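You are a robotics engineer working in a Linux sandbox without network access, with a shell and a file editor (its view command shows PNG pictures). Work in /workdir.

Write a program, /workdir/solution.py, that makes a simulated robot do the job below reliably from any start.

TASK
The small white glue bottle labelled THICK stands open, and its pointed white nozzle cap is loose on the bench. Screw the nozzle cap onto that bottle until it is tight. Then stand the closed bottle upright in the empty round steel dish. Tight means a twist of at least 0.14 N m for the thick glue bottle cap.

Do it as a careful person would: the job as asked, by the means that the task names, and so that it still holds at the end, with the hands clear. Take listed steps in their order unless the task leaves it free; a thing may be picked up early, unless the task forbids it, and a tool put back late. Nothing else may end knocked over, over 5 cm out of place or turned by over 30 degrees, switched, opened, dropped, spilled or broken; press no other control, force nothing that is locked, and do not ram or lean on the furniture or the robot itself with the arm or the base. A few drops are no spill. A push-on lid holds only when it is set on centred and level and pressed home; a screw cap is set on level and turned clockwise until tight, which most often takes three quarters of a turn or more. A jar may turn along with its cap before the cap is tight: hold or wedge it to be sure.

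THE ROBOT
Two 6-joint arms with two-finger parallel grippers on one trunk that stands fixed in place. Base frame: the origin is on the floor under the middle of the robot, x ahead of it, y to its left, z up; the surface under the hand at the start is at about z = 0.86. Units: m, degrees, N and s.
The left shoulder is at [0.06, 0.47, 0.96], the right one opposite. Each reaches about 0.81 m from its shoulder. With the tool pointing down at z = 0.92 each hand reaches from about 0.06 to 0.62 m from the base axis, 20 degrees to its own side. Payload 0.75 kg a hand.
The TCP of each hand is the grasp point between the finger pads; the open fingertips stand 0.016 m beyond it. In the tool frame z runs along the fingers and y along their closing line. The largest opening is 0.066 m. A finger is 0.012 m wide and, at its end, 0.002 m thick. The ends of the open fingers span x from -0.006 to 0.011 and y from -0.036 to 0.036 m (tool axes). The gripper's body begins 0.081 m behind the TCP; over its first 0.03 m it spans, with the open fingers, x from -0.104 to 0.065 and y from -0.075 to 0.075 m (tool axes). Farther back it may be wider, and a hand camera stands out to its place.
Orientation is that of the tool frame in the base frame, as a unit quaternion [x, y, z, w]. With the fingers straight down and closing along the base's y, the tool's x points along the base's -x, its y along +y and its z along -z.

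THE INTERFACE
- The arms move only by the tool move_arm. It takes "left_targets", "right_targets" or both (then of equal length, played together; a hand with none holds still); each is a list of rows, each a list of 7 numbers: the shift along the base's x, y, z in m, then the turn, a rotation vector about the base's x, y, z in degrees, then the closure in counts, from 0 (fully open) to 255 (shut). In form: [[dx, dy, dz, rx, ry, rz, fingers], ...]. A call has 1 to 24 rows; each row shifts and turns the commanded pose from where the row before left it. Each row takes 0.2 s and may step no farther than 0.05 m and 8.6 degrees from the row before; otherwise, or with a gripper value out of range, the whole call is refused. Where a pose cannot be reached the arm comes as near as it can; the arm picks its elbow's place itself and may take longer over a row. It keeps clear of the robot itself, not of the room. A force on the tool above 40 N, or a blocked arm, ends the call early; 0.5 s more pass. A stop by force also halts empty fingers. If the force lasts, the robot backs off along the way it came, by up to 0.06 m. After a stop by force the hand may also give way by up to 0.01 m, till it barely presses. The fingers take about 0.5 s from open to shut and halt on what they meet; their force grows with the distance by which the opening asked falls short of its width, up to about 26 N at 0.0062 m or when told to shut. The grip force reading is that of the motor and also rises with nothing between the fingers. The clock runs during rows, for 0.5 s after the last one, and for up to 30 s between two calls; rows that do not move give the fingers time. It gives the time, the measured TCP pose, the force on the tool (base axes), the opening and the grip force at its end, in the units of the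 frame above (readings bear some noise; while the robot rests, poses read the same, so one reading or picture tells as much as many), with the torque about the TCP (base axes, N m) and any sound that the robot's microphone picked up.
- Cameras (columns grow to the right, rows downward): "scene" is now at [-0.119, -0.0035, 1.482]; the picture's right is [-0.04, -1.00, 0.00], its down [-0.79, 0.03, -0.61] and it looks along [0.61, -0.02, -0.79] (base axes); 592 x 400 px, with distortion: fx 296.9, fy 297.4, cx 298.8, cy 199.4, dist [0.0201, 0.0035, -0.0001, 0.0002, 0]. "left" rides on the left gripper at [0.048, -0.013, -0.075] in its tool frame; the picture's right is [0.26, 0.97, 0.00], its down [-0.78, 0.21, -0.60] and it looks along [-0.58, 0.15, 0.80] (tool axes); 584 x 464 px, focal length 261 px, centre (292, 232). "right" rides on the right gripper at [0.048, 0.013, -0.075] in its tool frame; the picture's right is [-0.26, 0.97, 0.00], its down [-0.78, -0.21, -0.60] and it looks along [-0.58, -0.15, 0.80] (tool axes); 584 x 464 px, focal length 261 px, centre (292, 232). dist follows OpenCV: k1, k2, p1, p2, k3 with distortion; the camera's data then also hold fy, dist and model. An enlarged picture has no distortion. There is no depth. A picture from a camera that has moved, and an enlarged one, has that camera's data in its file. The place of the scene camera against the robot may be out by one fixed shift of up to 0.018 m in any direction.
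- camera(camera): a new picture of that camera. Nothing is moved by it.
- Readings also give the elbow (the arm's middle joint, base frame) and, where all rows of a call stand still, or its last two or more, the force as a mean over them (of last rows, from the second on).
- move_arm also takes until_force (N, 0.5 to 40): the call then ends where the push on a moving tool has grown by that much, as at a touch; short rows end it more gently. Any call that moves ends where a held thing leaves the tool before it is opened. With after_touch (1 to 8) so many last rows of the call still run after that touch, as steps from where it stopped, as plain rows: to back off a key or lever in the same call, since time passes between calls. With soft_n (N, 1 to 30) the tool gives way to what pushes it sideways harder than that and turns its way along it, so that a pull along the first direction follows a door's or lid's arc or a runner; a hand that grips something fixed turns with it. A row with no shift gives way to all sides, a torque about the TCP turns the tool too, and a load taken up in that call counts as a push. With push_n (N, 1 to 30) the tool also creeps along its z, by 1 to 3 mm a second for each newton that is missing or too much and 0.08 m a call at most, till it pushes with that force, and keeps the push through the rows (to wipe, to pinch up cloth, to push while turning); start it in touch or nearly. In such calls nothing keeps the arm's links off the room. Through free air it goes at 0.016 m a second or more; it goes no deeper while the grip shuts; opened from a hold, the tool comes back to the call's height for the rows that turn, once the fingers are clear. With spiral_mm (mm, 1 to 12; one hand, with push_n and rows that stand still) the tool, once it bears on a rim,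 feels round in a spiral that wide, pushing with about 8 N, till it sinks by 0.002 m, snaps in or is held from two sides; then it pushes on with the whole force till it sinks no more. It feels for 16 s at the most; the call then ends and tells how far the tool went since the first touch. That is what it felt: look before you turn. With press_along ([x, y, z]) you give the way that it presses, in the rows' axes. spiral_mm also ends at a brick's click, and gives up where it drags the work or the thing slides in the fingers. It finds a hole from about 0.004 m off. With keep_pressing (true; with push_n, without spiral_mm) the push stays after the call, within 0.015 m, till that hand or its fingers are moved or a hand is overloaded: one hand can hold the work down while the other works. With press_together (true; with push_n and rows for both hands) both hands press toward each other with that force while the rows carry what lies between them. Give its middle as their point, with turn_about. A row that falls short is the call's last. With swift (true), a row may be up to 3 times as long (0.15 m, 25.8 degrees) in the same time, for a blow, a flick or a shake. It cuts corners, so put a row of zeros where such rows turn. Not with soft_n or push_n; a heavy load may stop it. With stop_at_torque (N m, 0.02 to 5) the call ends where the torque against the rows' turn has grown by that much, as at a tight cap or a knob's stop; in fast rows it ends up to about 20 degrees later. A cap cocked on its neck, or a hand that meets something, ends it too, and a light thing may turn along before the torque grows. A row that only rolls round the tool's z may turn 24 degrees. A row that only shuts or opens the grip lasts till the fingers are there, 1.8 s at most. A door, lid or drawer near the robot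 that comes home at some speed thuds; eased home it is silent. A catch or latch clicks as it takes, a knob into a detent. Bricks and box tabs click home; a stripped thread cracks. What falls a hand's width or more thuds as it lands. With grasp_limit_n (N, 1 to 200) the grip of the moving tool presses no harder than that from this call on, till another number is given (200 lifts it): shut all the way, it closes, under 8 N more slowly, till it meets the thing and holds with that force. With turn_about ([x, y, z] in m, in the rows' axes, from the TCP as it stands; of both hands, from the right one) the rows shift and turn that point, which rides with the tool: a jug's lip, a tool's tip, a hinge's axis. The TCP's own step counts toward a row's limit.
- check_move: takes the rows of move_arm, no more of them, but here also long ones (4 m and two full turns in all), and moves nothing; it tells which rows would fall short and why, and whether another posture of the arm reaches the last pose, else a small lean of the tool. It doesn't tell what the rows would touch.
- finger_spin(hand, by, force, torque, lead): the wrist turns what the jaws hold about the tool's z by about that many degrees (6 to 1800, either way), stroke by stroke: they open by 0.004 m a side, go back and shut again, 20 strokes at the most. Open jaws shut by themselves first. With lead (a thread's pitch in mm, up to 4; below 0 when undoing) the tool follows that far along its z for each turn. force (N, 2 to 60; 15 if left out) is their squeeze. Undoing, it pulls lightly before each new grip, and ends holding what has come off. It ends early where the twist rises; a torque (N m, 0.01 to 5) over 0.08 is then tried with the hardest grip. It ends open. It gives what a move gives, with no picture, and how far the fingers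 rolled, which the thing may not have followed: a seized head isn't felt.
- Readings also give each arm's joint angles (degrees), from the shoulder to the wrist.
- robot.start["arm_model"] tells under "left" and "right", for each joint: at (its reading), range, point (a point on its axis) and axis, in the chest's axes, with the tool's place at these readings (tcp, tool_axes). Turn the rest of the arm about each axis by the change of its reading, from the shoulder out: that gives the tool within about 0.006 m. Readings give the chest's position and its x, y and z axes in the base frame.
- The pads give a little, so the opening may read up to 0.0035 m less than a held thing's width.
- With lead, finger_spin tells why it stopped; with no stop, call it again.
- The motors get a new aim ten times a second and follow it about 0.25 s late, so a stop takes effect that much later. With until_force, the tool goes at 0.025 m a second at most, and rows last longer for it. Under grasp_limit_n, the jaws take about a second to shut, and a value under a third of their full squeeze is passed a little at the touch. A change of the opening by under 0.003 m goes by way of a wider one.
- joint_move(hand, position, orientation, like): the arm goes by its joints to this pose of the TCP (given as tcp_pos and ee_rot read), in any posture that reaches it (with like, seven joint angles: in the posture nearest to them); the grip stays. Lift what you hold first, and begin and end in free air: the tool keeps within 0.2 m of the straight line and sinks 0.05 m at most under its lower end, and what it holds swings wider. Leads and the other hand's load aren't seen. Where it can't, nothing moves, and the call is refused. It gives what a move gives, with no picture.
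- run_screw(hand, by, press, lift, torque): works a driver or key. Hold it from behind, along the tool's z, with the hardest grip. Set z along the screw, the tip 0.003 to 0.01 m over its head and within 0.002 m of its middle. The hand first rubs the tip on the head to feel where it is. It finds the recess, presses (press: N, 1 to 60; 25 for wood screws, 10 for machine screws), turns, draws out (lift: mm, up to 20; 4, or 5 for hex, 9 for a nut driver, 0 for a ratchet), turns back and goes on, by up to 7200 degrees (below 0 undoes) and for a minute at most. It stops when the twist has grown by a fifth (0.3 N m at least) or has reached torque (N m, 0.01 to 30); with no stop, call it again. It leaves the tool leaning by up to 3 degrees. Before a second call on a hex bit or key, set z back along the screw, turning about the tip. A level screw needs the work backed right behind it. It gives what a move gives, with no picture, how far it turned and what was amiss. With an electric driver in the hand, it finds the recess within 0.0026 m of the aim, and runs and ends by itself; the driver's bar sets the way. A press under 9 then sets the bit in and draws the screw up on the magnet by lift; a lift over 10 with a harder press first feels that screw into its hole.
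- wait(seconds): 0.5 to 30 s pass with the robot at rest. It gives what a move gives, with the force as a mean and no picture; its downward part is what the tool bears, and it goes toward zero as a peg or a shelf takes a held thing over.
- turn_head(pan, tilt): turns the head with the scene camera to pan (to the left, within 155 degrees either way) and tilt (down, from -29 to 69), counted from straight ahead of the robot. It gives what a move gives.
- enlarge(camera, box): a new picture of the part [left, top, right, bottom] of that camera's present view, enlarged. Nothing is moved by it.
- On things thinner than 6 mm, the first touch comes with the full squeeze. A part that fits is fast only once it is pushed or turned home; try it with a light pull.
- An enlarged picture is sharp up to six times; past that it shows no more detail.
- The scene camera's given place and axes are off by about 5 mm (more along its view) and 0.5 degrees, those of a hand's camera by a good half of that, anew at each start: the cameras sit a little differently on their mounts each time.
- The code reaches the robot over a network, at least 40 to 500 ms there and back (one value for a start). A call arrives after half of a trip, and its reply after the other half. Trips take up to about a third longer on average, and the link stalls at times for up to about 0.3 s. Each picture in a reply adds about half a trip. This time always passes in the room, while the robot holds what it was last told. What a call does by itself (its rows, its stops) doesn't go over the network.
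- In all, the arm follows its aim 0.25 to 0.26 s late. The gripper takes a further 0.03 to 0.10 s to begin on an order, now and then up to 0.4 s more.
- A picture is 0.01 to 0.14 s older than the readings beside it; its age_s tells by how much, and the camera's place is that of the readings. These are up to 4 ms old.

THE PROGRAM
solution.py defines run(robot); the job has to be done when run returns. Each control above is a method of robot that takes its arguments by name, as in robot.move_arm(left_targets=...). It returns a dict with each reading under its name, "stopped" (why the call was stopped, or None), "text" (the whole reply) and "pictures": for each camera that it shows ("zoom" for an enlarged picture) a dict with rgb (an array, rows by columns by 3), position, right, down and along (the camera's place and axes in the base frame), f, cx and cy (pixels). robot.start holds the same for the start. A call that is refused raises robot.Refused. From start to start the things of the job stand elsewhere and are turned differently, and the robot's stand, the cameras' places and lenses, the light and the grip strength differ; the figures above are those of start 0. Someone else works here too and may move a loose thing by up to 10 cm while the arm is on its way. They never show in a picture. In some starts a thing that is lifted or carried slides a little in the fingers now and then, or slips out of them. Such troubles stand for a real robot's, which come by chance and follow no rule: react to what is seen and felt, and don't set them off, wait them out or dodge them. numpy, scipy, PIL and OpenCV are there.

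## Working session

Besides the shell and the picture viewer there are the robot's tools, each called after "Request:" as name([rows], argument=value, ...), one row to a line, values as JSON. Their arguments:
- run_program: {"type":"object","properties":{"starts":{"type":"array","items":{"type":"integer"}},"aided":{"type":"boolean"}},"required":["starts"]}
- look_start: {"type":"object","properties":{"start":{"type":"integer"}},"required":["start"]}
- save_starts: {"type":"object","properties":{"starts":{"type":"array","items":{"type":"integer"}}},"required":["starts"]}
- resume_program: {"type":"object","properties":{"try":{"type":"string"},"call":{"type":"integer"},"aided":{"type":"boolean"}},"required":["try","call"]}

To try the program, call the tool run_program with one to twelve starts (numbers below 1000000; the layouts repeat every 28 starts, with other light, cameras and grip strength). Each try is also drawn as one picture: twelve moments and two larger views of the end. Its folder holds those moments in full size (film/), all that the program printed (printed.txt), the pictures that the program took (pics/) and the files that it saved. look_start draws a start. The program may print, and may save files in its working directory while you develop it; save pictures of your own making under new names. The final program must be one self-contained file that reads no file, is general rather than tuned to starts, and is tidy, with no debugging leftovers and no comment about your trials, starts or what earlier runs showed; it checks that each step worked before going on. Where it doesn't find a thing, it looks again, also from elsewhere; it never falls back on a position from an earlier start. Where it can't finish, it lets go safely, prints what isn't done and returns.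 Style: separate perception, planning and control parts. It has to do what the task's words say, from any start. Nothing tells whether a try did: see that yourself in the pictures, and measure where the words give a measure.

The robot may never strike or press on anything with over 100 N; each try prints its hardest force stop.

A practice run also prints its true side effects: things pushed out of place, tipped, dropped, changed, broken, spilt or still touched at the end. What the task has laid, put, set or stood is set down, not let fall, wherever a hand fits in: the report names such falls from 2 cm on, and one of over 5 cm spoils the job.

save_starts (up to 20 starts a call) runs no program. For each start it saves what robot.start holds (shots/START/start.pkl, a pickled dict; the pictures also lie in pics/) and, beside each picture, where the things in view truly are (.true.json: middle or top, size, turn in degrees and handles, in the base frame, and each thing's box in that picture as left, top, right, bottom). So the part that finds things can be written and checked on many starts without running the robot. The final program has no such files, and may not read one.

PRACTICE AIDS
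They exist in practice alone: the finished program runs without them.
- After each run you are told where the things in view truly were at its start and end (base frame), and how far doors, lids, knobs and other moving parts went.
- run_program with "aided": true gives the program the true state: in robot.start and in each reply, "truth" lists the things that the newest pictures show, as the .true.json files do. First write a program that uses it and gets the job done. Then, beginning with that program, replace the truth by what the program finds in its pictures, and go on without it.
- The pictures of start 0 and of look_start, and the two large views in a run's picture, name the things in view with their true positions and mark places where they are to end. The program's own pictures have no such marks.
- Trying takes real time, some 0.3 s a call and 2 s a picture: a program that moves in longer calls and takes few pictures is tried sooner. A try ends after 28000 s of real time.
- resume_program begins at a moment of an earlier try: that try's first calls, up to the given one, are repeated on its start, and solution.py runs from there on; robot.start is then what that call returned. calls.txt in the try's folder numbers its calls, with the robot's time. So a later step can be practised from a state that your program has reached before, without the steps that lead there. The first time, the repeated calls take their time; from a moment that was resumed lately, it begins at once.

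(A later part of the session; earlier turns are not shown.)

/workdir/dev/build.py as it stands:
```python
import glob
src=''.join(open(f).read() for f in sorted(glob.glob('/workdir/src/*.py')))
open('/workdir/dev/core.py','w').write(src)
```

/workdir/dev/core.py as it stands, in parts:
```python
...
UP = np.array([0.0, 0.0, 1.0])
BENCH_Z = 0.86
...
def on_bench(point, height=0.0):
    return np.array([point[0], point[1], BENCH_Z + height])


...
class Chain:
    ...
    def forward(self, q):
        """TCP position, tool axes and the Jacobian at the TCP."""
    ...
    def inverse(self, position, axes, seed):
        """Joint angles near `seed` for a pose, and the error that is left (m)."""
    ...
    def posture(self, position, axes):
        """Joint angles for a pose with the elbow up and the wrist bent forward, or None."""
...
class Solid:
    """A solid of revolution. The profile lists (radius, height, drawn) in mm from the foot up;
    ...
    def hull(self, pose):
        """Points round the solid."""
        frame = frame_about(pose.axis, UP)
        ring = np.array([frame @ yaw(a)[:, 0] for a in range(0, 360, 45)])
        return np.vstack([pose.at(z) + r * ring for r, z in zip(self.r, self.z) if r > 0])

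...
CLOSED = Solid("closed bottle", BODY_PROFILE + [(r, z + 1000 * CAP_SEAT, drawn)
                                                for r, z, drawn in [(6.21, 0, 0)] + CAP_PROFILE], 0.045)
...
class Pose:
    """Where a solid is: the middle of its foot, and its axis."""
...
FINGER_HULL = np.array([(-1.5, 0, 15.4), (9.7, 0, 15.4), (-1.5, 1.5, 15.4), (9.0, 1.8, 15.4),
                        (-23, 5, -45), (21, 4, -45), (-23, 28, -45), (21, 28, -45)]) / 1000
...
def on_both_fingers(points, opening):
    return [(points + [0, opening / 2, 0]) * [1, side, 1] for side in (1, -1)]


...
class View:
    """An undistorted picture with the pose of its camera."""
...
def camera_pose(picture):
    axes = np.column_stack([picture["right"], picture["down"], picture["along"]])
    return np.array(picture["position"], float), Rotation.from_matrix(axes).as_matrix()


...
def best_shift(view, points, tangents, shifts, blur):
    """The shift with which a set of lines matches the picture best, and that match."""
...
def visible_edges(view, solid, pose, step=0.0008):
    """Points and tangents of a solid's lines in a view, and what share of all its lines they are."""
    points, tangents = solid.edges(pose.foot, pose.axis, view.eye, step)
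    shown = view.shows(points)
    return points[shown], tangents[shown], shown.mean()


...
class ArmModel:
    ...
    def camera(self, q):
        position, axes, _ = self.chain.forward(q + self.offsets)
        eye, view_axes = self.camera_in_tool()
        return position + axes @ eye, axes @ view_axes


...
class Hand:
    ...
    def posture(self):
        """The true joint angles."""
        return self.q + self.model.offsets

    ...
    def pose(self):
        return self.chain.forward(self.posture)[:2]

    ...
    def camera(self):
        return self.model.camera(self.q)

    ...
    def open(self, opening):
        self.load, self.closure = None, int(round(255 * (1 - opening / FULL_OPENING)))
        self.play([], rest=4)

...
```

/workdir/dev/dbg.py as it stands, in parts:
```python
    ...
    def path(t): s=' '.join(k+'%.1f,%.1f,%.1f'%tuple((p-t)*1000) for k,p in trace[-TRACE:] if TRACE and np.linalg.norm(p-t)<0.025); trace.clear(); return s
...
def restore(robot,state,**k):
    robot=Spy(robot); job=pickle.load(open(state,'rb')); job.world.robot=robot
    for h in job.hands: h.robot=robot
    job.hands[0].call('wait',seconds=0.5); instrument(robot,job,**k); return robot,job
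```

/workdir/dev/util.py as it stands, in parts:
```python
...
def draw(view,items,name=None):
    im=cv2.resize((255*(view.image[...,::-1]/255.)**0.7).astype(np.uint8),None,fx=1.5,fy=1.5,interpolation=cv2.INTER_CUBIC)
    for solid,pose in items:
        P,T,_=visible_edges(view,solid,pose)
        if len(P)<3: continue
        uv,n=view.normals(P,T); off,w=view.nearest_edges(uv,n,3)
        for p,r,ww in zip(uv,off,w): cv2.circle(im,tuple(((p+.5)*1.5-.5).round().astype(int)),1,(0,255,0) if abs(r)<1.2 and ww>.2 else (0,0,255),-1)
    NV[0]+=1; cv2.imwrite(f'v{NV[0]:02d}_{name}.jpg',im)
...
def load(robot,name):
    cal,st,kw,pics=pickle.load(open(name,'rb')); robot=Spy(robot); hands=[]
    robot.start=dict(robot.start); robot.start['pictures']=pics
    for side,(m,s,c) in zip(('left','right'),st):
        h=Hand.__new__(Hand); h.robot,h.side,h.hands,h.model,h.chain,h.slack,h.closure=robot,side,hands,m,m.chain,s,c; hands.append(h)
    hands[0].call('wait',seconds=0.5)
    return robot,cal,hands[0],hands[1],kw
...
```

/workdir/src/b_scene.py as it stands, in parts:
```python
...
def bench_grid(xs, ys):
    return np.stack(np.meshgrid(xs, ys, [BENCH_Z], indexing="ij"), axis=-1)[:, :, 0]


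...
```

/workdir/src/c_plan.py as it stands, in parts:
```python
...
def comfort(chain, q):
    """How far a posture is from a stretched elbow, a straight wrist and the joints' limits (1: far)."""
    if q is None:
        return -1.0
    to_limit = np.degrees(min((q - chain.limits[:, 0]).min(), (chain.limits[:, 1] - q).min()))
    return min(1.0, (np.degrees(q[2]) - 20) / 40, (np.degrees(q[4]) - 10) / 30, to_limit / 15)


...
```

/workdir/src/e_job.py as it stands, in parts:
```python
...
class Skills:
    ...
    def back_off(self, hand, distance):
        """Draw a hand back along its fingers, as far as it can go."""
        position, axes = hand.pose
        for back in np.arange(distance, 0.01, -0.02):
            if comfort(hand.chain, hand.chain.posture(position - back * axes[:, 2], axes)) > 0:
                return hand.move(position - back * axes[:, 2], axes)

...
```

```bash
cd /workdir; grep -h "fit dish" runs/035_*/log.txt runs/036_*/log.txt | cut -c1-170; cat dev/util.py; ls runs/035_start5 | head -80 | tr '\n' ' '
```

```text
[255 t]   fit dish span 0.015 q 0.56 share 0.70 shift [-1.17 -1.06  2.14] dtilt 2.3 err [-7.13  5.38  2.55] truetilt 0
[256 t]   fit dish span 0.05 q 0.71 share 0.71 shift [ 0.7  -2.47  0.32] dtilt 0.2 err [-5.38  3.8   0.72] truetilt 0
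[207 t]   fit dish span 0.015 q 0.58 share 0.81 shift [-0.2  -0.42  0.79] dtilt 1.4 err [ 3.43 -1.18  0.85] truetilt 0
[208 t]   fit dish span 0.05 q 0.65 share 0.80 shift [-0.2  -0.34  1.32] dtilt 1.7 err [ 3.4  -1.11  1.38] truetilt 0
[231 t]   fit dish span 0.015 q 0.58 share 0.55 shift [-1.82 -1.54  1.2 ] dtilt 1.7 err [-3.99  0.65  1.8 ] truetilt 0
[232 t]   fit dish span 0.05 q 0.69 share 0.55 shift [ 0.03 -2.6  -0.36] dtilt 0.4 err [-2.25 -0.53  0.23] truetilt 0
[241 t]   fit dish span 0.015 q 0.60 share 0.59 shift [ 0.75  0.54 -0.17] dtilt 2.0 err [3.37 9.31 0.53] truetilt 0
[242 t]   fit dish span 0.05 q 0.71 share 0.59 shift [ 2.26 -1.12 -1.98] dtilt 0.3 err [ 4.7   7.55 -1.28] truetilt 0
[212 t]   fit dish span 0.015 q 0.65 share 0.78 shift [ 7.53 -1.39 -2.03] dtilt 0.3 err [-3.76 -0.17 -1.15] truetilt 0
[213 t]   fit dish span 0.05 q 0.61 share 0.78 shift [ 7.85 -2.45 -5.15] dtilt 1.8 err [-3.57 -1.32 -4.27] truetilt 0
[250 t]   fit dish span 0.015 q 0.62 share 0.68 shift [-0.75 -6.55 -0.48] dtilt 0.3 err [-3.92  0.06 -1.15] truetilt 0
[251 t]   fit dish span 0.05 q 0.66 share 0.65 shift [-2.31 -2.46  2.78] dtilt 0.2 err [-5.49  4.17  2.11] truetilt 0
[211 t]   fit dish span 0.015 q 0.45 share 0.71 shift [ 3.68 -2.73 -3.99] dtilt 2.2 err [-4.19  2.07 -2.77] truetilt 0
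[212 t]   fit dish span 0.05 q 0.57 share 0.71 shift [ 3.74 -2.91 -4.31] dtilt 2.5 err [-4.16  1.91 -3.08] truetilt 0
[221 t]   fit dish span 0.015 q 0.56 share 0.79 shift [ 1.46 -3.65 -2.72] dtilt 3.1 err [ 1.2  -4.91 -2.29] truetilt 0
[222 t]   fit dish span 0.05 q 0.59 share 0.79 shift [ 1.53 -3.54 -2.55] dtilt 4.4 err [ 1.21 -4.92 -2.1 ] truetilt 0
[240 t]   fit dish span 0.015 q 0.64 share 0.79 shift [ 5.17 -4.53  1.19] dtilt 1.5 err [-1.85 -3.44  2.7 ] truetilt 0
[241 t]   fit dish span 0.05 q 0.59 share 0.79 shift [ 5.69 -5.65 -2.98] dtilt 2.7 err [-1.18 -4.77 -1.46] truetilt 0
[191 t]   fit dish span 0.015 q 0.61 share 0.80 shift [-0.39 -0.96  0.31] dtilt 1.4 err [ 0.85 -1.71  1.27] truetilt 0
[192 t]   fit dish span 0.05 q 0.68 share 0.80 shift [-0.39 -0.89  0.73] dtilt 1.7 err [ 0.82 -1.65  1.69] truetilt 0
[230 t]   fit dish span 0.015 q 0.60 share 0.69 shift [-2.31 -9.4  -0.03] dtilt 0.9 err [-3.5   0.44  0.1 ] truetilt 0
[231 t]   fit dish span 0.05 q 0.70 share 0.69 shift [-2.21 -9.41  0.55] dtilt 0.3 err [-3.48  0.41  0.69] truetilt 0
[199 t]   fit dish span 0.015 q 0.73 share 0.58 shift [ 3.18  0.09 -1.25] dtilt 4.7 err [-2.72  7.49 -1.62] truetilt 0
[300 t]   fit dish span 0.015 q 0.58 share 0.61 shift [-1.36 -5.8   1.47] dtilt 2.6 err [-5.11  0.35  1.39] truetilt 0
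[301 t]   fit dish span 0.05 q 0.79 share 0.62 shift [-1.23 -5.8   1.51] dtilt 2.5 err [-5.01  0.41  1.42] truetilt 0
[316 t]   fit dish span 0.015 q 0.48 share 0.76 shift [ 4.49 -3.88 -3.57] dtilt 2.9 err [-1.96  1.98 -3.98] truetilt 0
[317 t]   fit dish span 0.05 q 0.57 share 0.76 shift [ 4.45 -3.78 -3.33] dtilt 4.3 err [-2.09  1.98 -3.73] truetilt 0
[352 t]   fit dish span 0.015 q 0.50 share 0.64 shift [ 4.62 -1.47 -3.36] dtilt 2.8 err [-0.72  2.73 -3.81] truetilt 0
[353 t]   fit dish span 0.05 q 0.54 share 0.64 shift [ 4.6  -1.58 -3.75] dtilt 3.0 err [-0.74  2.66 -4.19] truetilt 0
[254 t]   fit dish span 0.015 q 0.53 share 0.31 shift [0.68 1.24 0.19] dtilt 6.5 err [0.03 2.33 1.02] truetilt 0
[255 t]   fit dish span 0.05 q 0.64 share 0.31 shift [0.54 1.42 0.55] dtilt 6.9 err [0.02 2.53 1.39] truetilt 0
[313 t]   fit dish span 0.015 q 0.62 share 0.32 shift [ 2.43  3.62 -0.81] dtilt 6.6 err [0.51 1.98 0.02] truetilt 0
[314 t]   fit dish span 0.05 q 0.71 share 0.31 shift [ 4.    2.75 -4.81] dtilt 3.4 err [ 1.43  1.53 -4.01] truetilt 0
[274 t]   fit dish span 0.015 q 0.60 share 0.80 shift [ 1.73  0.39 -1.41] dtilt 1.1 err [-0.8  -2.5   1.98] truetilt 0
[275 t]   fit dish span 0.05 q 0.68 share 0.80 shift [ 1.7   0.46 -1.03] dtilt 1.4 err [-0.86 -2.44  2.35] truetilt 0
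[195 t]   fit dish span 0.015 q 0.74 share 0.59 shift [ 3.03 -2.27 -1.71] dtilt 2.2 err [-2.19  4.6  -2.09] truetilt 0
import sys,pickle
sys.path.insert(0,'/workdir/dev')
from core import *
import core
np.set_printoptions(precision=2,suppress=True,linewidth=200)
BOT,CAPN,DISHN='thick glue bottle','thick glue bottle cap','steel screw dish'
class Spy:
    def __init__(s,robot): s._r=robot; s.start=robot.start; s.Refused=robot.Refused; s.truth={}; s.last=robot.start; s.n=0; s._t(robot.start)
    def _t(s,r):
        for t in r.get('truth') or []: s.truth[t['name']]=t
    def __getattr__(s,k):
        if k.startswith('_'): raise AttributeError(k)
        def f(**kw):
            r=getattr(s._r,k)(**kw); s._t(r); s.last=r; s.n+=1; return r
        return f
    def T(s,n): t=s.truth[n]; return f"{t['centre']} yaw {t['yaw']} tilt {t['tilt']} z {t['foot_top_z']}"
    def foot(s,n): return on_bench(s.truth[n]['centre'])
def extra(r):
    return ' | '.join(l for l in r['text'].split('\n') if not l.startswith(('left_','right_','chest','head','time','left joints','right joints')))
NV=[0]
def draw(view,items,name=None):
    im=cv2.resize((255*(view.image[...,::-1]/255.)**0.7).astype(np.uint8),None,fx=1.5,fy=1.5,interpolation=cv2.INTER_CUBIC)
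    for solid,pose in items:
        P,T,_=visible_edges(view,solid,pose)
        if len(P)<3: continue
        uv,n=view.normals(P,T); off,w=view.nearest_edges(uv,n,3)
        for p,r,ww in zip(uv,off,w): cv2.circle(im,tuple(((p+.5)*1.5-.5).round().astype(int)),1,(0,255,0) if abs(r)<1.2 and ww>.2 else (0,0,255),-1)
    NV[0]+=1; cv2.imwrite(f'v{NV[0]:02d}_{name}.jpg',im)
def sight(cal,H,solid,guess,mark,span=0.015,name=''):
    v=H.view(guess+UP*solid.height/2,solid.height*0.5+span)
    pose,q=fit_pose(v,solid,Pose(guess,UP),span,min(span,0.02)); draw(v,[(solid,pose)],solid.name)
    c0=cal.cost
    m=cal.add(H.model,H.q_seen,solid,pose.within(v.eye,v.axes),mark) if q>0.5 else None
    print(H.robot.n,'sight',H.side,solid.name,'q %.2f'%q,(pose.foot-guess)*1000,np.degrees(pose.axis[:2]),'mark',m,'dcost %.1f'%(cal.cost-c0))
    return m
def fingers(cal,H):
    H.set_opening(0.045,rest=4); p,R=H.pose
    pic=H.picture(p+R@[0.004,0,0.008],0.033); sh,q=fit_fingertips(View(pic,H.model.seat,H.model.seat_axes),FULL_OPENING*(1-H.closure/255))
    print('fingers',H.side,sh*1000,q); H.model.finger_shift=sh; cal.solve()
def settle(H,p,R,tol=0.0007,ztol=0.002,tries=8,point=np.zeros(3),verbose=True):
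    for i in range(tries):
        p1,R1=H.pose; e=(p+R@point)-(p1+R1@point)
        if verbose: print('   settle',i,e*1000,np.degrees(turn_vector(R@R1.T)))
        if np.hypot(*e[:2])<tol and abs(e[2])<ztol: return True
        H.move(p,R)
    return False
def held(H,solid,guess,span=0.006,name='held'):
    g=guess.out_of(*H.pose); v=H.view(g.at(solid.height/2),solid.height*0.5+span)
    pose,q=fit_pose(v,solid,g,span,span); draw(v,[(solid,pose)],name)
    t=pose.within(*H.chain.forward(H.q_seen+H.model.offsets)[:2])
    print(H.robot.n,name,'q %.2f'%q,'foot',t.foot*1000,'axis',np.degrees(t.axis[:2]),'width %.1f'%(H.width*1000)); return t
def save(name,cal,hands,**kw):
    st=[(h.model,h.slack,h.closure) for h in hands]; pickle.dump((cal,st,kw,hands[0].robot.start['pictures']),open(name,'wb'))
def load(robot,name):
    cal,st,kw,pics=pickle.load(open(name,'rb')); robot=Spy(robot); hands=[]
    robot.start=dict(robot.start); robot.start['pictures']=pics
    for side,(m,s,c) in zip(('left','right'),st):
        h=Hand.__new__(Hand); h.robot,h.side,h.hands,h.model,h.chain,h.slack,h.closure=robot,side,hands,m,m.chain,s,c; hands.append(h)
    hands[0].call('wait',seconds=0.5)
    return robot,cal,hands[0],hands[1],kw
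def show(robot,R,tag,cam=True):
    p,A=R.pose
    s=f"{tag} n{robot.n} t{robot.last.get('time')} tcp {p*1000} q6 {np.degrees(R.q[5]):.0f} F {R.force} Mz {R.moment@R.chain.forward(R.q)[1][:,2]:.3f} w {R.width*1000:.1f} | {extra(robot.last)}"
    if cam: robot.camera(camera=R.side)
    print(s); print('     cap',robot.T(CAPN),' bot',robot.T(BOT))
def both(H,t,b,name='both'):
    v=H.view(b+UP*0.055,0.05); P,A,_=H.chain.forward(H.q_seen+H.model.offsets)
    c,qc=refine_pose(v,CAP,t.out_of(P,A),tilt_sd=0.003)
    a=np.linspace(0,6.28,24)[:,None]; F=frame_about(c.axis,np.array([1.,0,0])); ring=0.009*(np.cos(a)*F[:,0]+np.sin(a)*F[:,1])
    draw(v,[(CAP,c)],name+'c')
    v.screens.append(ConvexHull(np.vstack([c.at(0)+ring,c.at(0.015)+ring])).equations)
    bb,qb=fit_pose(v,BOTTLE,Pose(b,UP),0.005,0.004); draw(v,[(BOTTLE,bb)],name+'b')
    t2=c.within(P,A)
    print('   cap-neck',(c.foot-bb.at(0.0575))*1000,'tilts',np.degrees(c.axis[:2]),np.degrees(bb.axis[:2]),'q %.2f %.2f'%(qc,qb),'inhand',t2.foot*1000,'b moved',(bb.foot-b)*1000)
    return t2,bb
calls.txt film film.png log.txt pics printed.txt solution.py state_210.pkl state_258.pkl state_46.pkl state_9.pkl v01_16_bot.jpg v02_18_bot.jpg v03_19_bot.jpg v04_21_bot.jpg v05_30_bot.jpg v06_54_cap.jpg v07_56_cap.jpg v08_58_cap.jpg v09_70_cap.jpg v10_72_bot.jpg v11_74_cap.jpg v12_75_bot.jpg v13_91_bod.jpg v14_95_clo.jpg v15_98_bod.jpg v16_100_bod.jpg v17_102_bod.jpg v18_104_bod.jpg v19_121_clo.jpg v20_126_clo.jpg v21_180_clo.jpg v22_185_clo.jpg v23_195_clo.jpg v24_219_clo.jpg v25_221_clo.jpg v26_223_clo.jpg v27_238_clo.jpg v28_240_dis.jpg v29_241_dis.jpg 
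```

```bash
cd /workdir; ls runs/035_start5/pics | tail -8; ls runs/035_start8/pics | tail -8; cat dev/mont.py; for s in 5 8 10 12; do grep "fit dish" runs/035_start$s/log.txt | head -1 | cut -c1-10; done
```

```text
277_zoom.json
277_zoom.png
296_zoom.json
296_zoom.png
297_zoom.json
297_zoom.png
298_zoom.json
298_zoom.png
265_zoom.json
265_zoom.png
287_zoom.json
287_zoom.png
288_zoom.json
288_zoom.png
289_zoom.json
289_zoom.png
import sys
from PIL import Image, ImageDraw
def mont(files,out,cols=3,scale=1.0,crop=None):
    ims=[Image.open(f).convert('RGB') for f in files]
    if crop: ims=[i.crop(crop) for i in ims]
    ims=[i.resize((int(i.width*scale),int(i.height*scale)),Image.LANCZOS) for i in ims]
    w=max(i.width for i in ims);h=max(i.height for i in ims)
    rows=(len(ims)+cols-1)//cols
    W=Image.new('RGB',(w*min(cols,len(ims)),h*rows))
    for k,(i,f) in enumerate(zip(ims,files)):
        d=ImageDraw.Draw(i); d.text((3,3),'/'.join(f.replace('/pics','').split('/')[-2:]),fill=(255,255,0))
        W.paste(i,((k%cols)*w,(k//cols)*h))
    W.save(out)
if __name__=='__main__':
    mont(sys.argv[4:],sys.argv[1],int(sys.argv[2]),float(sys.argv[3]))
[240 t]   
[230 t]   
[255 t]   
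[231 t]   
```

```bash
cd /workdir; ls runs/035_start5/pics | grep png | tr '\n' ' '; echo; grep -n "enlarge" runs/035_start5/calls.txt | tail -8 | cut -c1-140
```

```text
000_left.png 000_right.png 000_scene.png 002_scene.png 007_zoom.png 011_zoom.png 012_zoom.png 013_zoom.png 014_zoom.png 019_zoom.png 020_zoom.png 022_zoom.png 023_zoom.png 026_zoom.png 037_zoom.png 058_zoom.png 059_zoom.png 060_zoom.png 066_zoom.png 067_zoom.png 069_zoom.png 072_zoom.png 086_zoom.png 087_zoom.png 089_zoom.png 091_zoom.png 092_zoom.png 110_zoom.png 116_zoom.png 120_zoom.png 122_zoom.png 124_zoom.png 126_zoom.png 145_zoom.png 151_zoom.png 153_right.png 207_right.png 210_zoom.png 215_zoom.png 217_right.png 227_zoom.png 244_zoom.png 245_zoom.png 246_zoom.png 252_zoom.png 253_zoom.png 255_zoom.png 257_zoom.png 274_zoom.png 275_zoom.png 276_zoom.png 277_zoom.png 296_zoom.png 297_zoom.png 298_zoom.png 
223:223 303.2 s enlarge
238:238 323.8 s enlarge
239:239 324.3 s enlarge
240:240 325.1 s enlarge
241:241 325.7 s enlarge
259:259 352.4 s enlarge
260:260 352.7 s enlarge
261:261 353.0 s enlarge
```

```bash
cd /workdir; F=""; for s in 5 8 10 12; do f=$(ls runs/035_start$s/pics/*_zoom.png | tail -4 | head -1); F="$F $f"; done; python3 dev/mont.py pics/m.png 2 1.2 $F; echo $F
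```

```text
runs/035_start5/pics/277_zoom.png runs/035_start8/pics/265_zoom.png runs/035_start10/pics/291_zoom.png runs/035_start12/pics/267_zoom.png
```

View /workdir/pics/m.png

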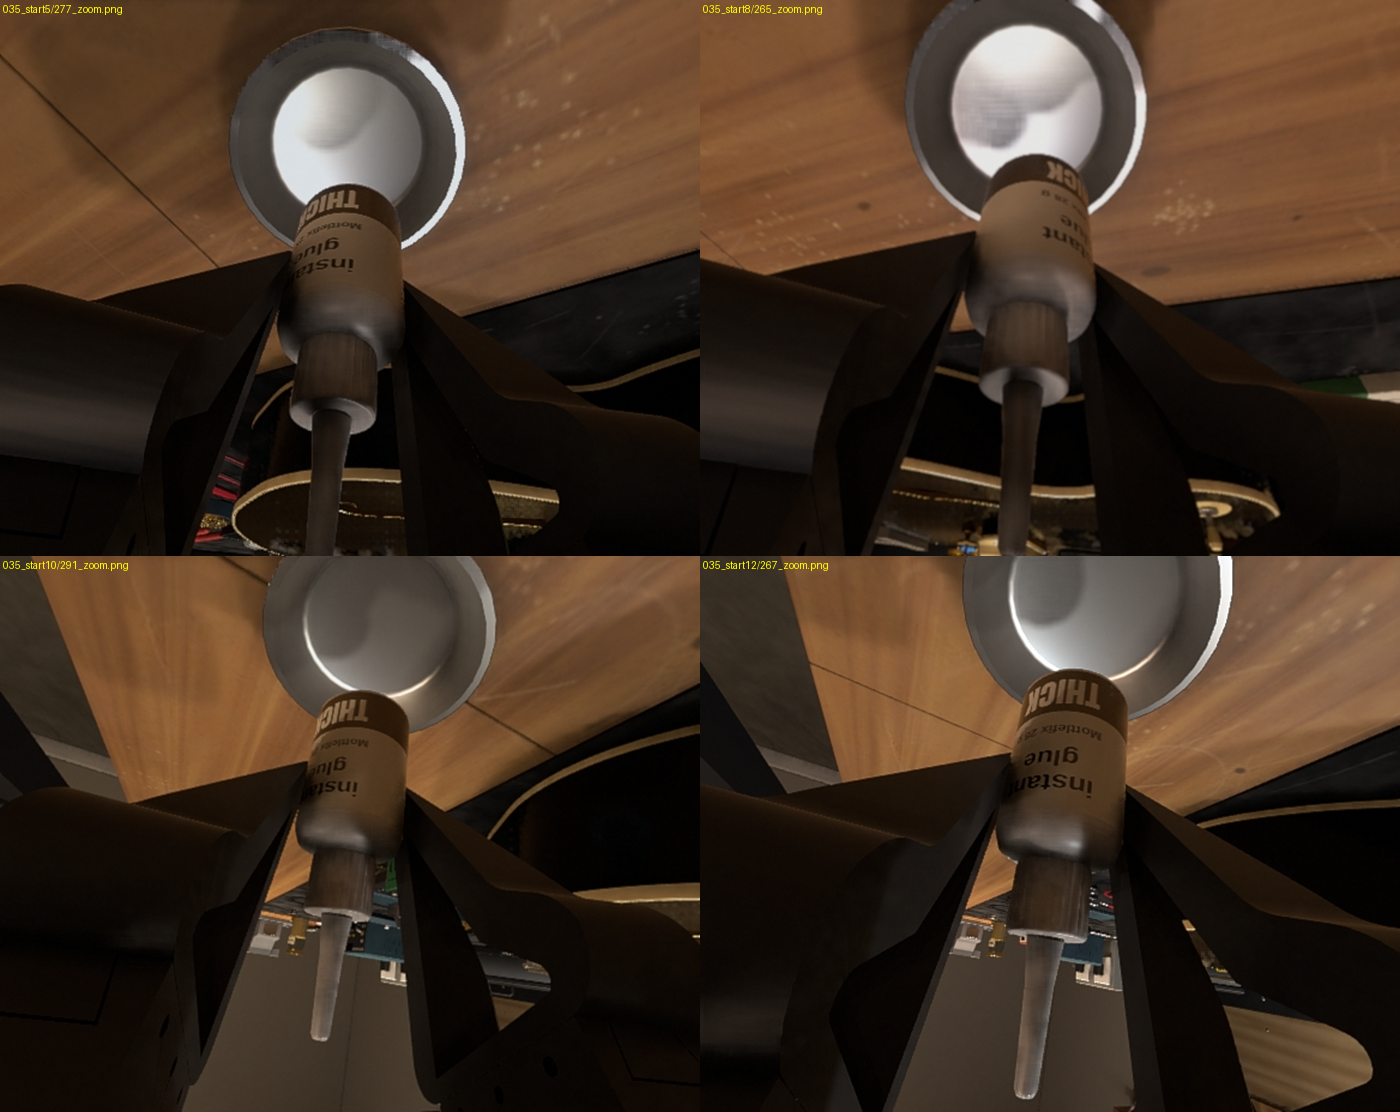

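```bash
cd /workdir; cat runs/035_start5/pics/277_zoom.json; echo; cat > dev/t12.py <<'E'
import sys,glob,json,re,pickle; sys.path.insert(0,'/workdir/dev')
from util import *
from PIL import Image
V=[]
for d in sorted(glob.glob('runs/035_start*')):
    job=pickle.load(open(max(glob.glob(d+'/state_*.pkl'),key=lambda f:int(re.findall(r'(\d+)\.pkl',f)[0])),'rb'))
    n=len([l for l in open(d+'/log.txt') if 'fit dish' in l])
    f=sorted(glob.glob(d+'/pics/*_zoom.png'))[-3-n]
    pic=json.load(open(f[:-3]+'json')); pic['rgb']=np.array(Image.open(f).convert('RGB'))
    eye,A=camera_pose(pic)
    dish=job.world.things['dish']; bot=job.world.things['bottle']
    side=[l for l in open(d+'/log.txt') if 'travel' in l][-2].split()[3]
    h=job.left if side=='left' else job.right; m=h.model
    T=A@m.seat_axes.T; p=eye-T@m.seat
    q0=h.chain.posture(p,T); q=h.chain.inverse(p,T,q0)[0]
    v=View(pic,*m.camera(q))
    P,R,_=h.chain.forward(q+m.offsets)
    for fi in on_both_fingers(FINGER_HULL,0.03 if side=='left' else 0.017): v.screens.append(ConvexHull(P+fi@R.T).equations)
    v.screens.append(ConvexHull(CLOSED.hull(Pose(on_bench(P+R@[0.004,0,0.004],0.05),UP))).equations)
    V.append((v,dish.spot+job.world.calibration.rise*UP,d,side))
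def score(prof,verbose=False):
    S=Solid('dish',prof,0.015); out=[]
    for i,(v,spot,d,side) in enumerate(V):
        for span,blur in ((0.012,2.2),(0.002,1.3)) if verbose else ((0.0015,1.3),):
            steps=np.arange(-span,span,0.8*blur*np.linalg.norm(spot-v.eye)/v.f); sh=bench_grid(steps,steps).reshape(-1,3)-BENCH_Z*UP
            P,T,share=visible_edges(v,S,Pose(spot,UP),0.002); m,s=best_shift(v,P,T,sh,blur); spot=spot+s
        if verbose: V[i]=(v,spot,d,side); print(d,side,'%.2f share %.2f'%(m,share)); 
        out.append(m)
    return np.mean(out)
def prof(x): return [(0,0,0),(30.5,0,0),(x[0],x[1],1),(x[2],x[3],1),(x[4],x[5],1),(0,x[5],0)]
x=np.array([43.5,17.2,41.3,19.5,29.5,3.]); best=score(prof(x),True); print(best)
for step in (1,0.5,0.25):
    for it in range(4):
        imp=False
        for i in range(6):
            for s in (step,-step):
                y=x.copy(); y[i]+=s; sc=score(prof(y))
                if sc>best+1e-4: best,x,imp=sc,y,True
        if not imp: break
    best=score(prof(x),step==0.25); print(step,x,best)
S=Solid('dish',prof(x),0.015)
import os; os.chdir('pics')
for v,spot,d,side in V[:6]: draw(v,[(S,Pose(spot,UP))],'dish')
E
python3 dev/build.py; time python3 dev/t12.py; python3 dev/mont.py pics/m.png 3 0.6 pics/v0[1-6]_dish.jpg
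```

```text
{"position": [0.3147, 0.1913, 1.0106], "right": [0.5615, 0.8265, -0.0407], "down": [0.5469, -0.3338, 0.7678], "along": [0.621, -0.4533, -0.6395], "f": 314.1, "cx": 285.4, "cy": 279.4, "age_s": 0.024}
runs/035_start10 left 0.65 share 0.68
runs/035_start11 left 0.67 share 0.78
runs/035_start12 left 0.71 share 0.55
runs/035_start14 left 0.68 share 0.56
runs/035_start15 left 0.78 share 0.77
runs/035_start17 left 0.67 share 0.67
runs/035_start3 left 0.68 share 0.70
runs/035_start44 left 0.70 share 0.78
runs/035_start5 left 0.73 share 0.79
runs/035_start6 left 0.72 share 0.79
runs/035_start8 left 0.75 share 0.69
runs/035_start9 left 0.83 share 0.53
0.7151853938897451
1 [43.5 17.2 43.3 17.5 29.5  3. ] 0.8781019697586695
0.5 [43.5 17.7 43.3 17.5 29.5  3. ] 0.8811396161715189
runs/035_start10 left 0.81 share 0.63
runs/035_start11 left 0.83 share 0.77
runs/035_start12 left 0.85 share 0.49
runs/035_start14 left 0.71 share 0.51
runs/035_start15 left 0.92 share 0.78
runs/035_start17 left 0.83 share 0.63
runs/035_start3 left 0.87 share 0.68
runs/035_start44 left 0.89 share 0.79
runs/035_start5 left 0.92 share 0.80
runs/035_start6 left 0.90 share 0.79
runs/035_start8 left 0.96 share 0.68
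runs/035_start9 left 0.94 share 0.48
0.25 [43.5  17.45 43.3  17.5  29.5   2.75] 0.8694979548454285
real	0m9.726s
user	0m8.900s
sys	0m1.063s
```

View /workdir/pics/m.png

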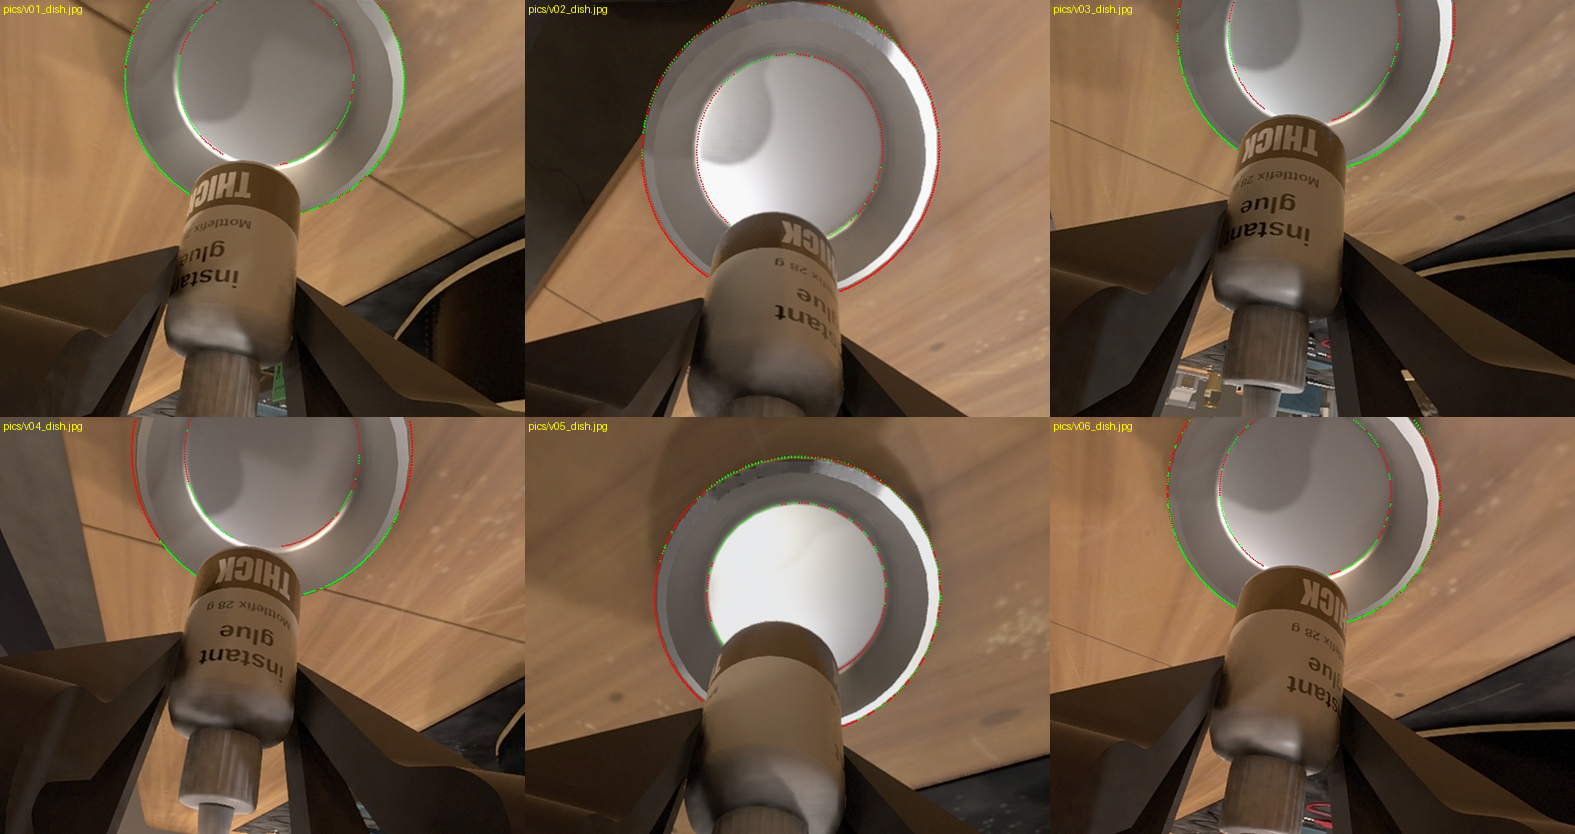

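```bash
cd /workdir; cat runs/036_start9/printed.txt; grep -n -B14 -A6 "out of the right" runs/036_start9/log.txt | cut -c1-220 | head -60; echo; cat runs/036_start6/printed.txt;  grep -n -B6 "closed bottle is not where" runs/036_start6/log.txt | cut -c1-220 | head -30
```

```text
The cap is turned to a twist of 0.33 N m.
Beginning anew: a pose is out of the right hand's reach.
Done: the bottle is closed tight and stands in the dish.
calls 213 real 491 s cpu 21

Beginning anew: the closed bottle slipped out of the right hand.
Beginning anew: the closed bottle is not where it was.
The cap is turned to a twist of 0.25 N m.
Done: the bottle is closed tight and stands in the dish.
calls 292 real 624 s cpu 37
44-[64 t] _best_find closed bottle up=True None
45-[65 t]   fit closed bottle span 0.05 q 0.81 share 1.00 shift [-7.46  7.6   8.52] dtilt 2.7 err [0.56 2.43 8.53] truetilt 0
46-[65 t] sight mark 6 cost 11 off [-0.33  0.38  0.03  1.26 -1.14 -3.19] err [-0.02 -0.92  0.03] truetilt 0
47-[67 t]   fit closed bottle span 0.015 q 0.70 share 1.00 shift [0.77 0.43 0.12] dtilt 0.1 err [ 0.75 -0.52  0.14] truetilt 0
48-[67 t] sight mark 6 cost 13 off [-0.38  0.38  0.04  1.06 -1.54 -3.69] err [ 1.95 -2.17  0.15] truetilt 0
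49-[69 t]   fit closed bottle span 0.015 q 0.71 share 1.00 shift [ 1.24  0.33 -0.93] dtilt 3.0 err [ 2.54 -2.36 -0.75] truetilt 0
50:[69 t] sight FAIL the closed bottle is not where it was
51:[69 t] pick FAIL the closed bottle is not where it was
```

```bash
cd /workdir; grep -n -A22 "_stroke" runs/036_start9/log.txt | cut -c1-200 | head -40; sed -n 30,44p runs/036_start6/log.txt | cut -c1-200; ls runs/036_start6/v*_6[579]_*; python3 dev/mont.py pics/m.png 3 0.6 runs/036_start6/v*_6[579]_*
```

```text
52:[137 t] _stroke 0.331: -6 -2 -6 -0 0 0 -3 -1 -1 5 -2 -0 1 -0 12 10 -1 -4 -1 -2 -1 0 3 -3 -2 -4/16.6 0/16.6 -2/16.6 5/16.6 -1/16.6 -1/16.6 3/16.6 4/16.6 17/16.6 8/16.6 8/16.6 23/16.6 13/16.6 19/16.6
53-[139 t]   fit closed bottle span 0.01 q 0.92 share 0.75 shift [-1.39 -0.94 -3.41] dtilt 2.5 err [-1.39  3.37 -2.12] truetilt 37
54-[146 t188.5] home_in [0.21 0.98 0.05]
55-[147 t]   fit closed bottle span 0.01 q 0.87 share 0.79 shift [-0.41 -0.09 -1.26] dtilt 0.3 err [-0.77  3.34 -2.33] truetilt 37
56-[150 t192.7] home_in [-0.13 -0.5  -0.27]
57-[151 t]   fit closed bottle span 0.01 q 0.87 share 0.78 shift [-0.14  0.06  0.14] dtilt 0.1 err [-0.89  3.38 -1.2 ] truetilt 37
58-[152 t195.9] shut right w 16.7 f 27.3
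59-[153 t] _grip_cap_anew free:  | q6 76 cap at [2.75 0.51 9.42] axis [ 0.   -0.01 -1.  ] yaw cap -153.0 bot 95.0
60-[156 t206.1] travel left to [ 283.2  470.2 1050. ] miss [-1.  -1.6  3.2] q [  1. -26. 117.  -0.  89.   0.]
61-[158 t212.0] travel right to [342.03 -42.57 957.81] miss [-0.2   0.16 -0.22] q [ 58.  33.  61.  -4.  86. 157.]
62-[159 t]   fit closed bottle span 0.008 q 0.92 share 0.84 shift [-0.73  0.24  0.09] dtilt 0.1 err [-0.95  3.3  -1.15] truetilt 0
63-[159 t] sight_load foot [ 2.66  0.1  67.73] axis [ 0.   -0.01 -1.  ] w 16.7
64-[165 t220.0] lower [-0.21  0.6  -1.56] <n-0.4,0.1,3.7 n-0.0,0.4,1.8 n-0.0,0.8,0.1 n-0.2,0.6,-1.6> tilt 0.3 F [5.3, 7.8, 9.6]
65-[171 t235.9] travel right to [ 283.2 -469.8 1050. ] miss [-0.62  2.9  -0.97] q [  2. -26. 117.  -4.  89.  -3.]
66-[171 t235.9] --- survey
67-[174 t] _best_find dish up=True dish 0.90 [314.97 223.1 ] [0. 0. 1.] err [-5.03  6.1   0.75] truetilt 0
68-[174 t] _best_find bottle up=True closed bottle 0.70 [343.96 -40.01] [0. 0. 1.] err [-0.04  2.99  0.  ] truetilt 0
69-[174 t] transfer left slant 60 ease 0.99 goal [0.31 0.22 0.86] [0. 0. 1.]
70-[176 t246.6] travel left to [331.4    6.87 985.07] miss [2.5  0.23 0.63] q [ 56.  18.  85.  13.  49. -26.]
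71-[177 t] _best_find closed bottle up=True closed bottle 0.70 [343.62 -40.03] [0. 0. 1.] err [-0.38  2.97  0.  ] truetilt 0
72-[178 t]   fit closed bottle span 0.05 q 0.97 share 1.00 shift [ 1.49 -3.64  5.67] dtilt 2.3 err [ 1.12 -1.22  5.68] truetilt 0
73-[178 t] sight mark 6 cost 20 off [ 0.51  0.21  0.14 -1.92  0.69 -0.56] err [-0.23  4.14 -0.82] truetilt 0
74-[180 t]   fit closed bottle span 0.015 q 0.96 share 1.00 shift [-0.61 -0.79  0.05] dtilt 0.1 err [-0.87  3.37 -0.77] truetilt 0
[33 t] sight mark 3 cost 8 off [ 0.45  0.18  0.14 -3.01 -0.62 -0.53] err [ 5.54 -4.94 -0.46] truetilt 0
[39 t52.6] lower [-0.69  0.15 -5.13] <n-0.1,-0.0,2.6 n-0.5,0.7,2.4 n-0.9,-0.6,-2.0 n-0.7,0.2,-5.1> tilt 0.2 F [3.7, 9.9, 4.8]
[40 t56.4] roll 120 tcp [265.48  21.99 926.53] twist 0.07
[48 t64.3] home_in [ 0.23 -0.04  1.03]
[49 t]   fit body span 0.02 q 0.97 share 0.54 shift [0.01 0.67 8.37] dtilt 0.6 err [ 5.84 -4.95 -0.48] truetilt 2
[49 t] _lift_bottle True
[49 t] twisting_stances [0.35 0.03 0.96] [-0.2  -0.54  0.82]
DROP closed_r foot [365.59  66.   908.8 ]
[56 t84.3] travel right to [ 241.55 -470.2  1050.  ] miss [-2.24  4.28  3.12] q [  2. -35. 122.   2.  93.   3.]
[56 t84.3] --- survey
[59 t] _best_find dish up=True dish 0.93 [270.75 140.13] [0. 0. 1.] err [ 2.75 -4.87  0.75] truetilt 0
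[59 t] _best_find bottle up=True closed bottle 0.71 [365.35  59.16] [0. 0. 1.] err [ 7.35 -4.84  0.  ] truetilt 0
[59 t] transfer left slant 45 ease 0.97 goal [ 0.34 -0.04  0.86] [0. 0. 1.]
[63 t98.4] travel left to [304.11  23.8  969.37] miss [ 0.99  0.9  -4.17] q [ 77.  39.  61. -43.  95. 108.]
[64 t] _best_find closed bottle up=True None
runs/036_start6/v09_65_clo.jpg
runs/036_start6/v10_67_clo.jpg
runs/036_start6/v11_69_clo.jpg
```

View /workdir/pics/m.png

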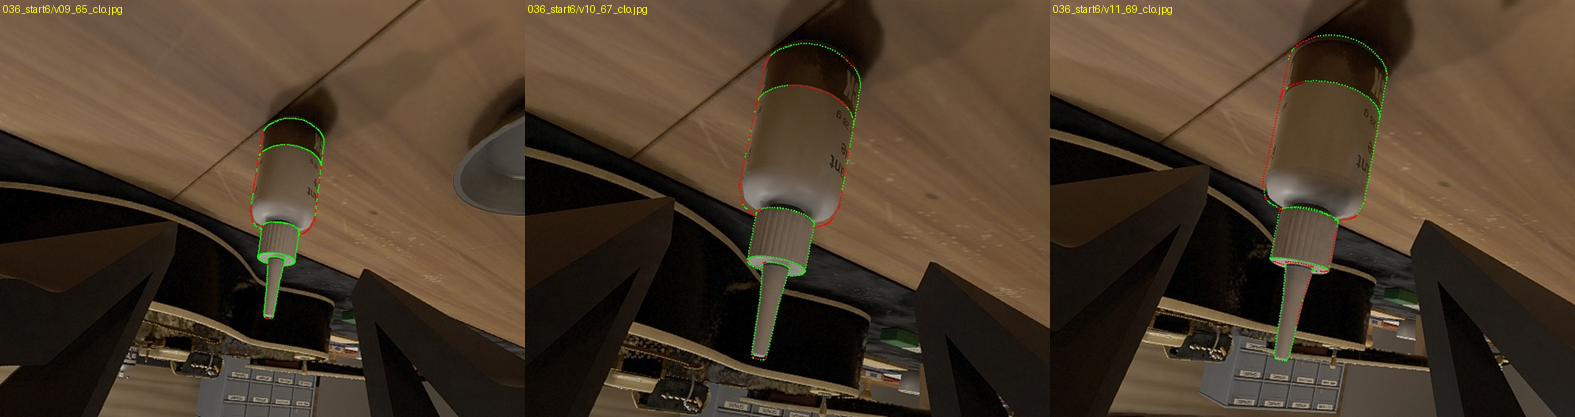

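```bash
cd /workdir; sed -n 163,172p runs/036_start9/calls.txt | cut -c1-200; cat > dev/t13.py <<'E'
import sys,pickle; sys.path.insert(0,'/workdir/dev')
from util import *
job=pickle.load(open('runs/036_start9/state_171.pkl','rb')); h=job.right; c=h.chain
print(np.degrees(c.limits).T)
q=np.radians([58,33,61,-4,86,157.]); p,A,_=c.forward(q); print(p,A)
q=c.inverse(p-0.03*UP,A,q)[0]; p,A,_=c.forward(q)
for b in np.arange(0,0.09,0.01):
    qq=c.posture(p-b*A[:,2],A); q,e=c.inverse(p-b*A[:,2],A,q); print(b,np.degrees(qq) if qq is not None else None,comfort(c,qq),np.degrees(q),e)
E
python3 dev/t13.py
```

```text
163 217.6 s move_arm
164 218.8 s move_arm
165 220.0 s move_arm
166 221.8 s move_arm
167 224.2 s move_arm
168 226.0 s move_arm
169 228.2 s move_arm
170 233.9 s move_arm
171 235.9 s move_arm
172 236.2 s enlarge
[[-175. -104.    2. -175. -105. -175.]
 [ 175.   70.  178.  175.  126.  175.]]
[ 0.34 -0.04  0.96] [[ 0.15  0.99  0.06]
 [ 0.99 -0.15 -0.04]
 [-0.03  0.06 -1.  ]]
0.0 [ 57.99  33.84  65.33  -4.05  80.88 157.41] 1.0 [ 58.    33.82  65.36  -4.04  80.83 157.37] 0.0
0.01 [ 58.07  33.5   63.98  -4.04  82.56 157.37] 1.0 [ 58.08  33.48  64.02  -4.02  82.51 157.32] 3.7256453526352024e-07
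0.02 [ 58.15  33.23  62.53  -4.02  84.29 157.33] 1.0 [ 58.16  33.21  62.57  -4.01  84.24 157.28] 4.091370190672489e-07
0.03 [ 58.23  33.02  60.97  -4.01  86.05 157.28] 1.0 [ 58.23  33.    61.01  -4.    86.   157.23] 4.5474568528737365e-07
0.04 [ 58.31  32.89  59.29  -4.01  87.87 157.23] 0.9821828900510774 [ 58.31  32.87  59.33  -3.99  87.82 157.19] 5.126247472061595e-07
0.05 [ 58.38  32.84  57.47  -4.    89.74 157.18] 0.9368151559623008 [ 58.39  32.82  57.51  -3.99  89.69 157.13] 5.875499920648618e-07
0.06 [ 58.46  32.87  55.51  -4.    91.67 157.12] 0.8877934608752819 [ 58.47  32.85  55.55  -3.99  91.62 157.08] 6.86912693497461e-07
0.07 [ 58.54  33.    53.39  -4.01  93.67 157.06] 0.8346634045422281 [ 58.55  32.97  53.43  -4.    93.61 157.02] 8.226540480097527e-07
0.08 [ 58.62  33.23  51.07  -4.02  95.75 156.99] 0.7768266670939535 [ 58.62  33.21  51.12  -4.01  95.69 156.95] 1.0150984874881543e-06
```

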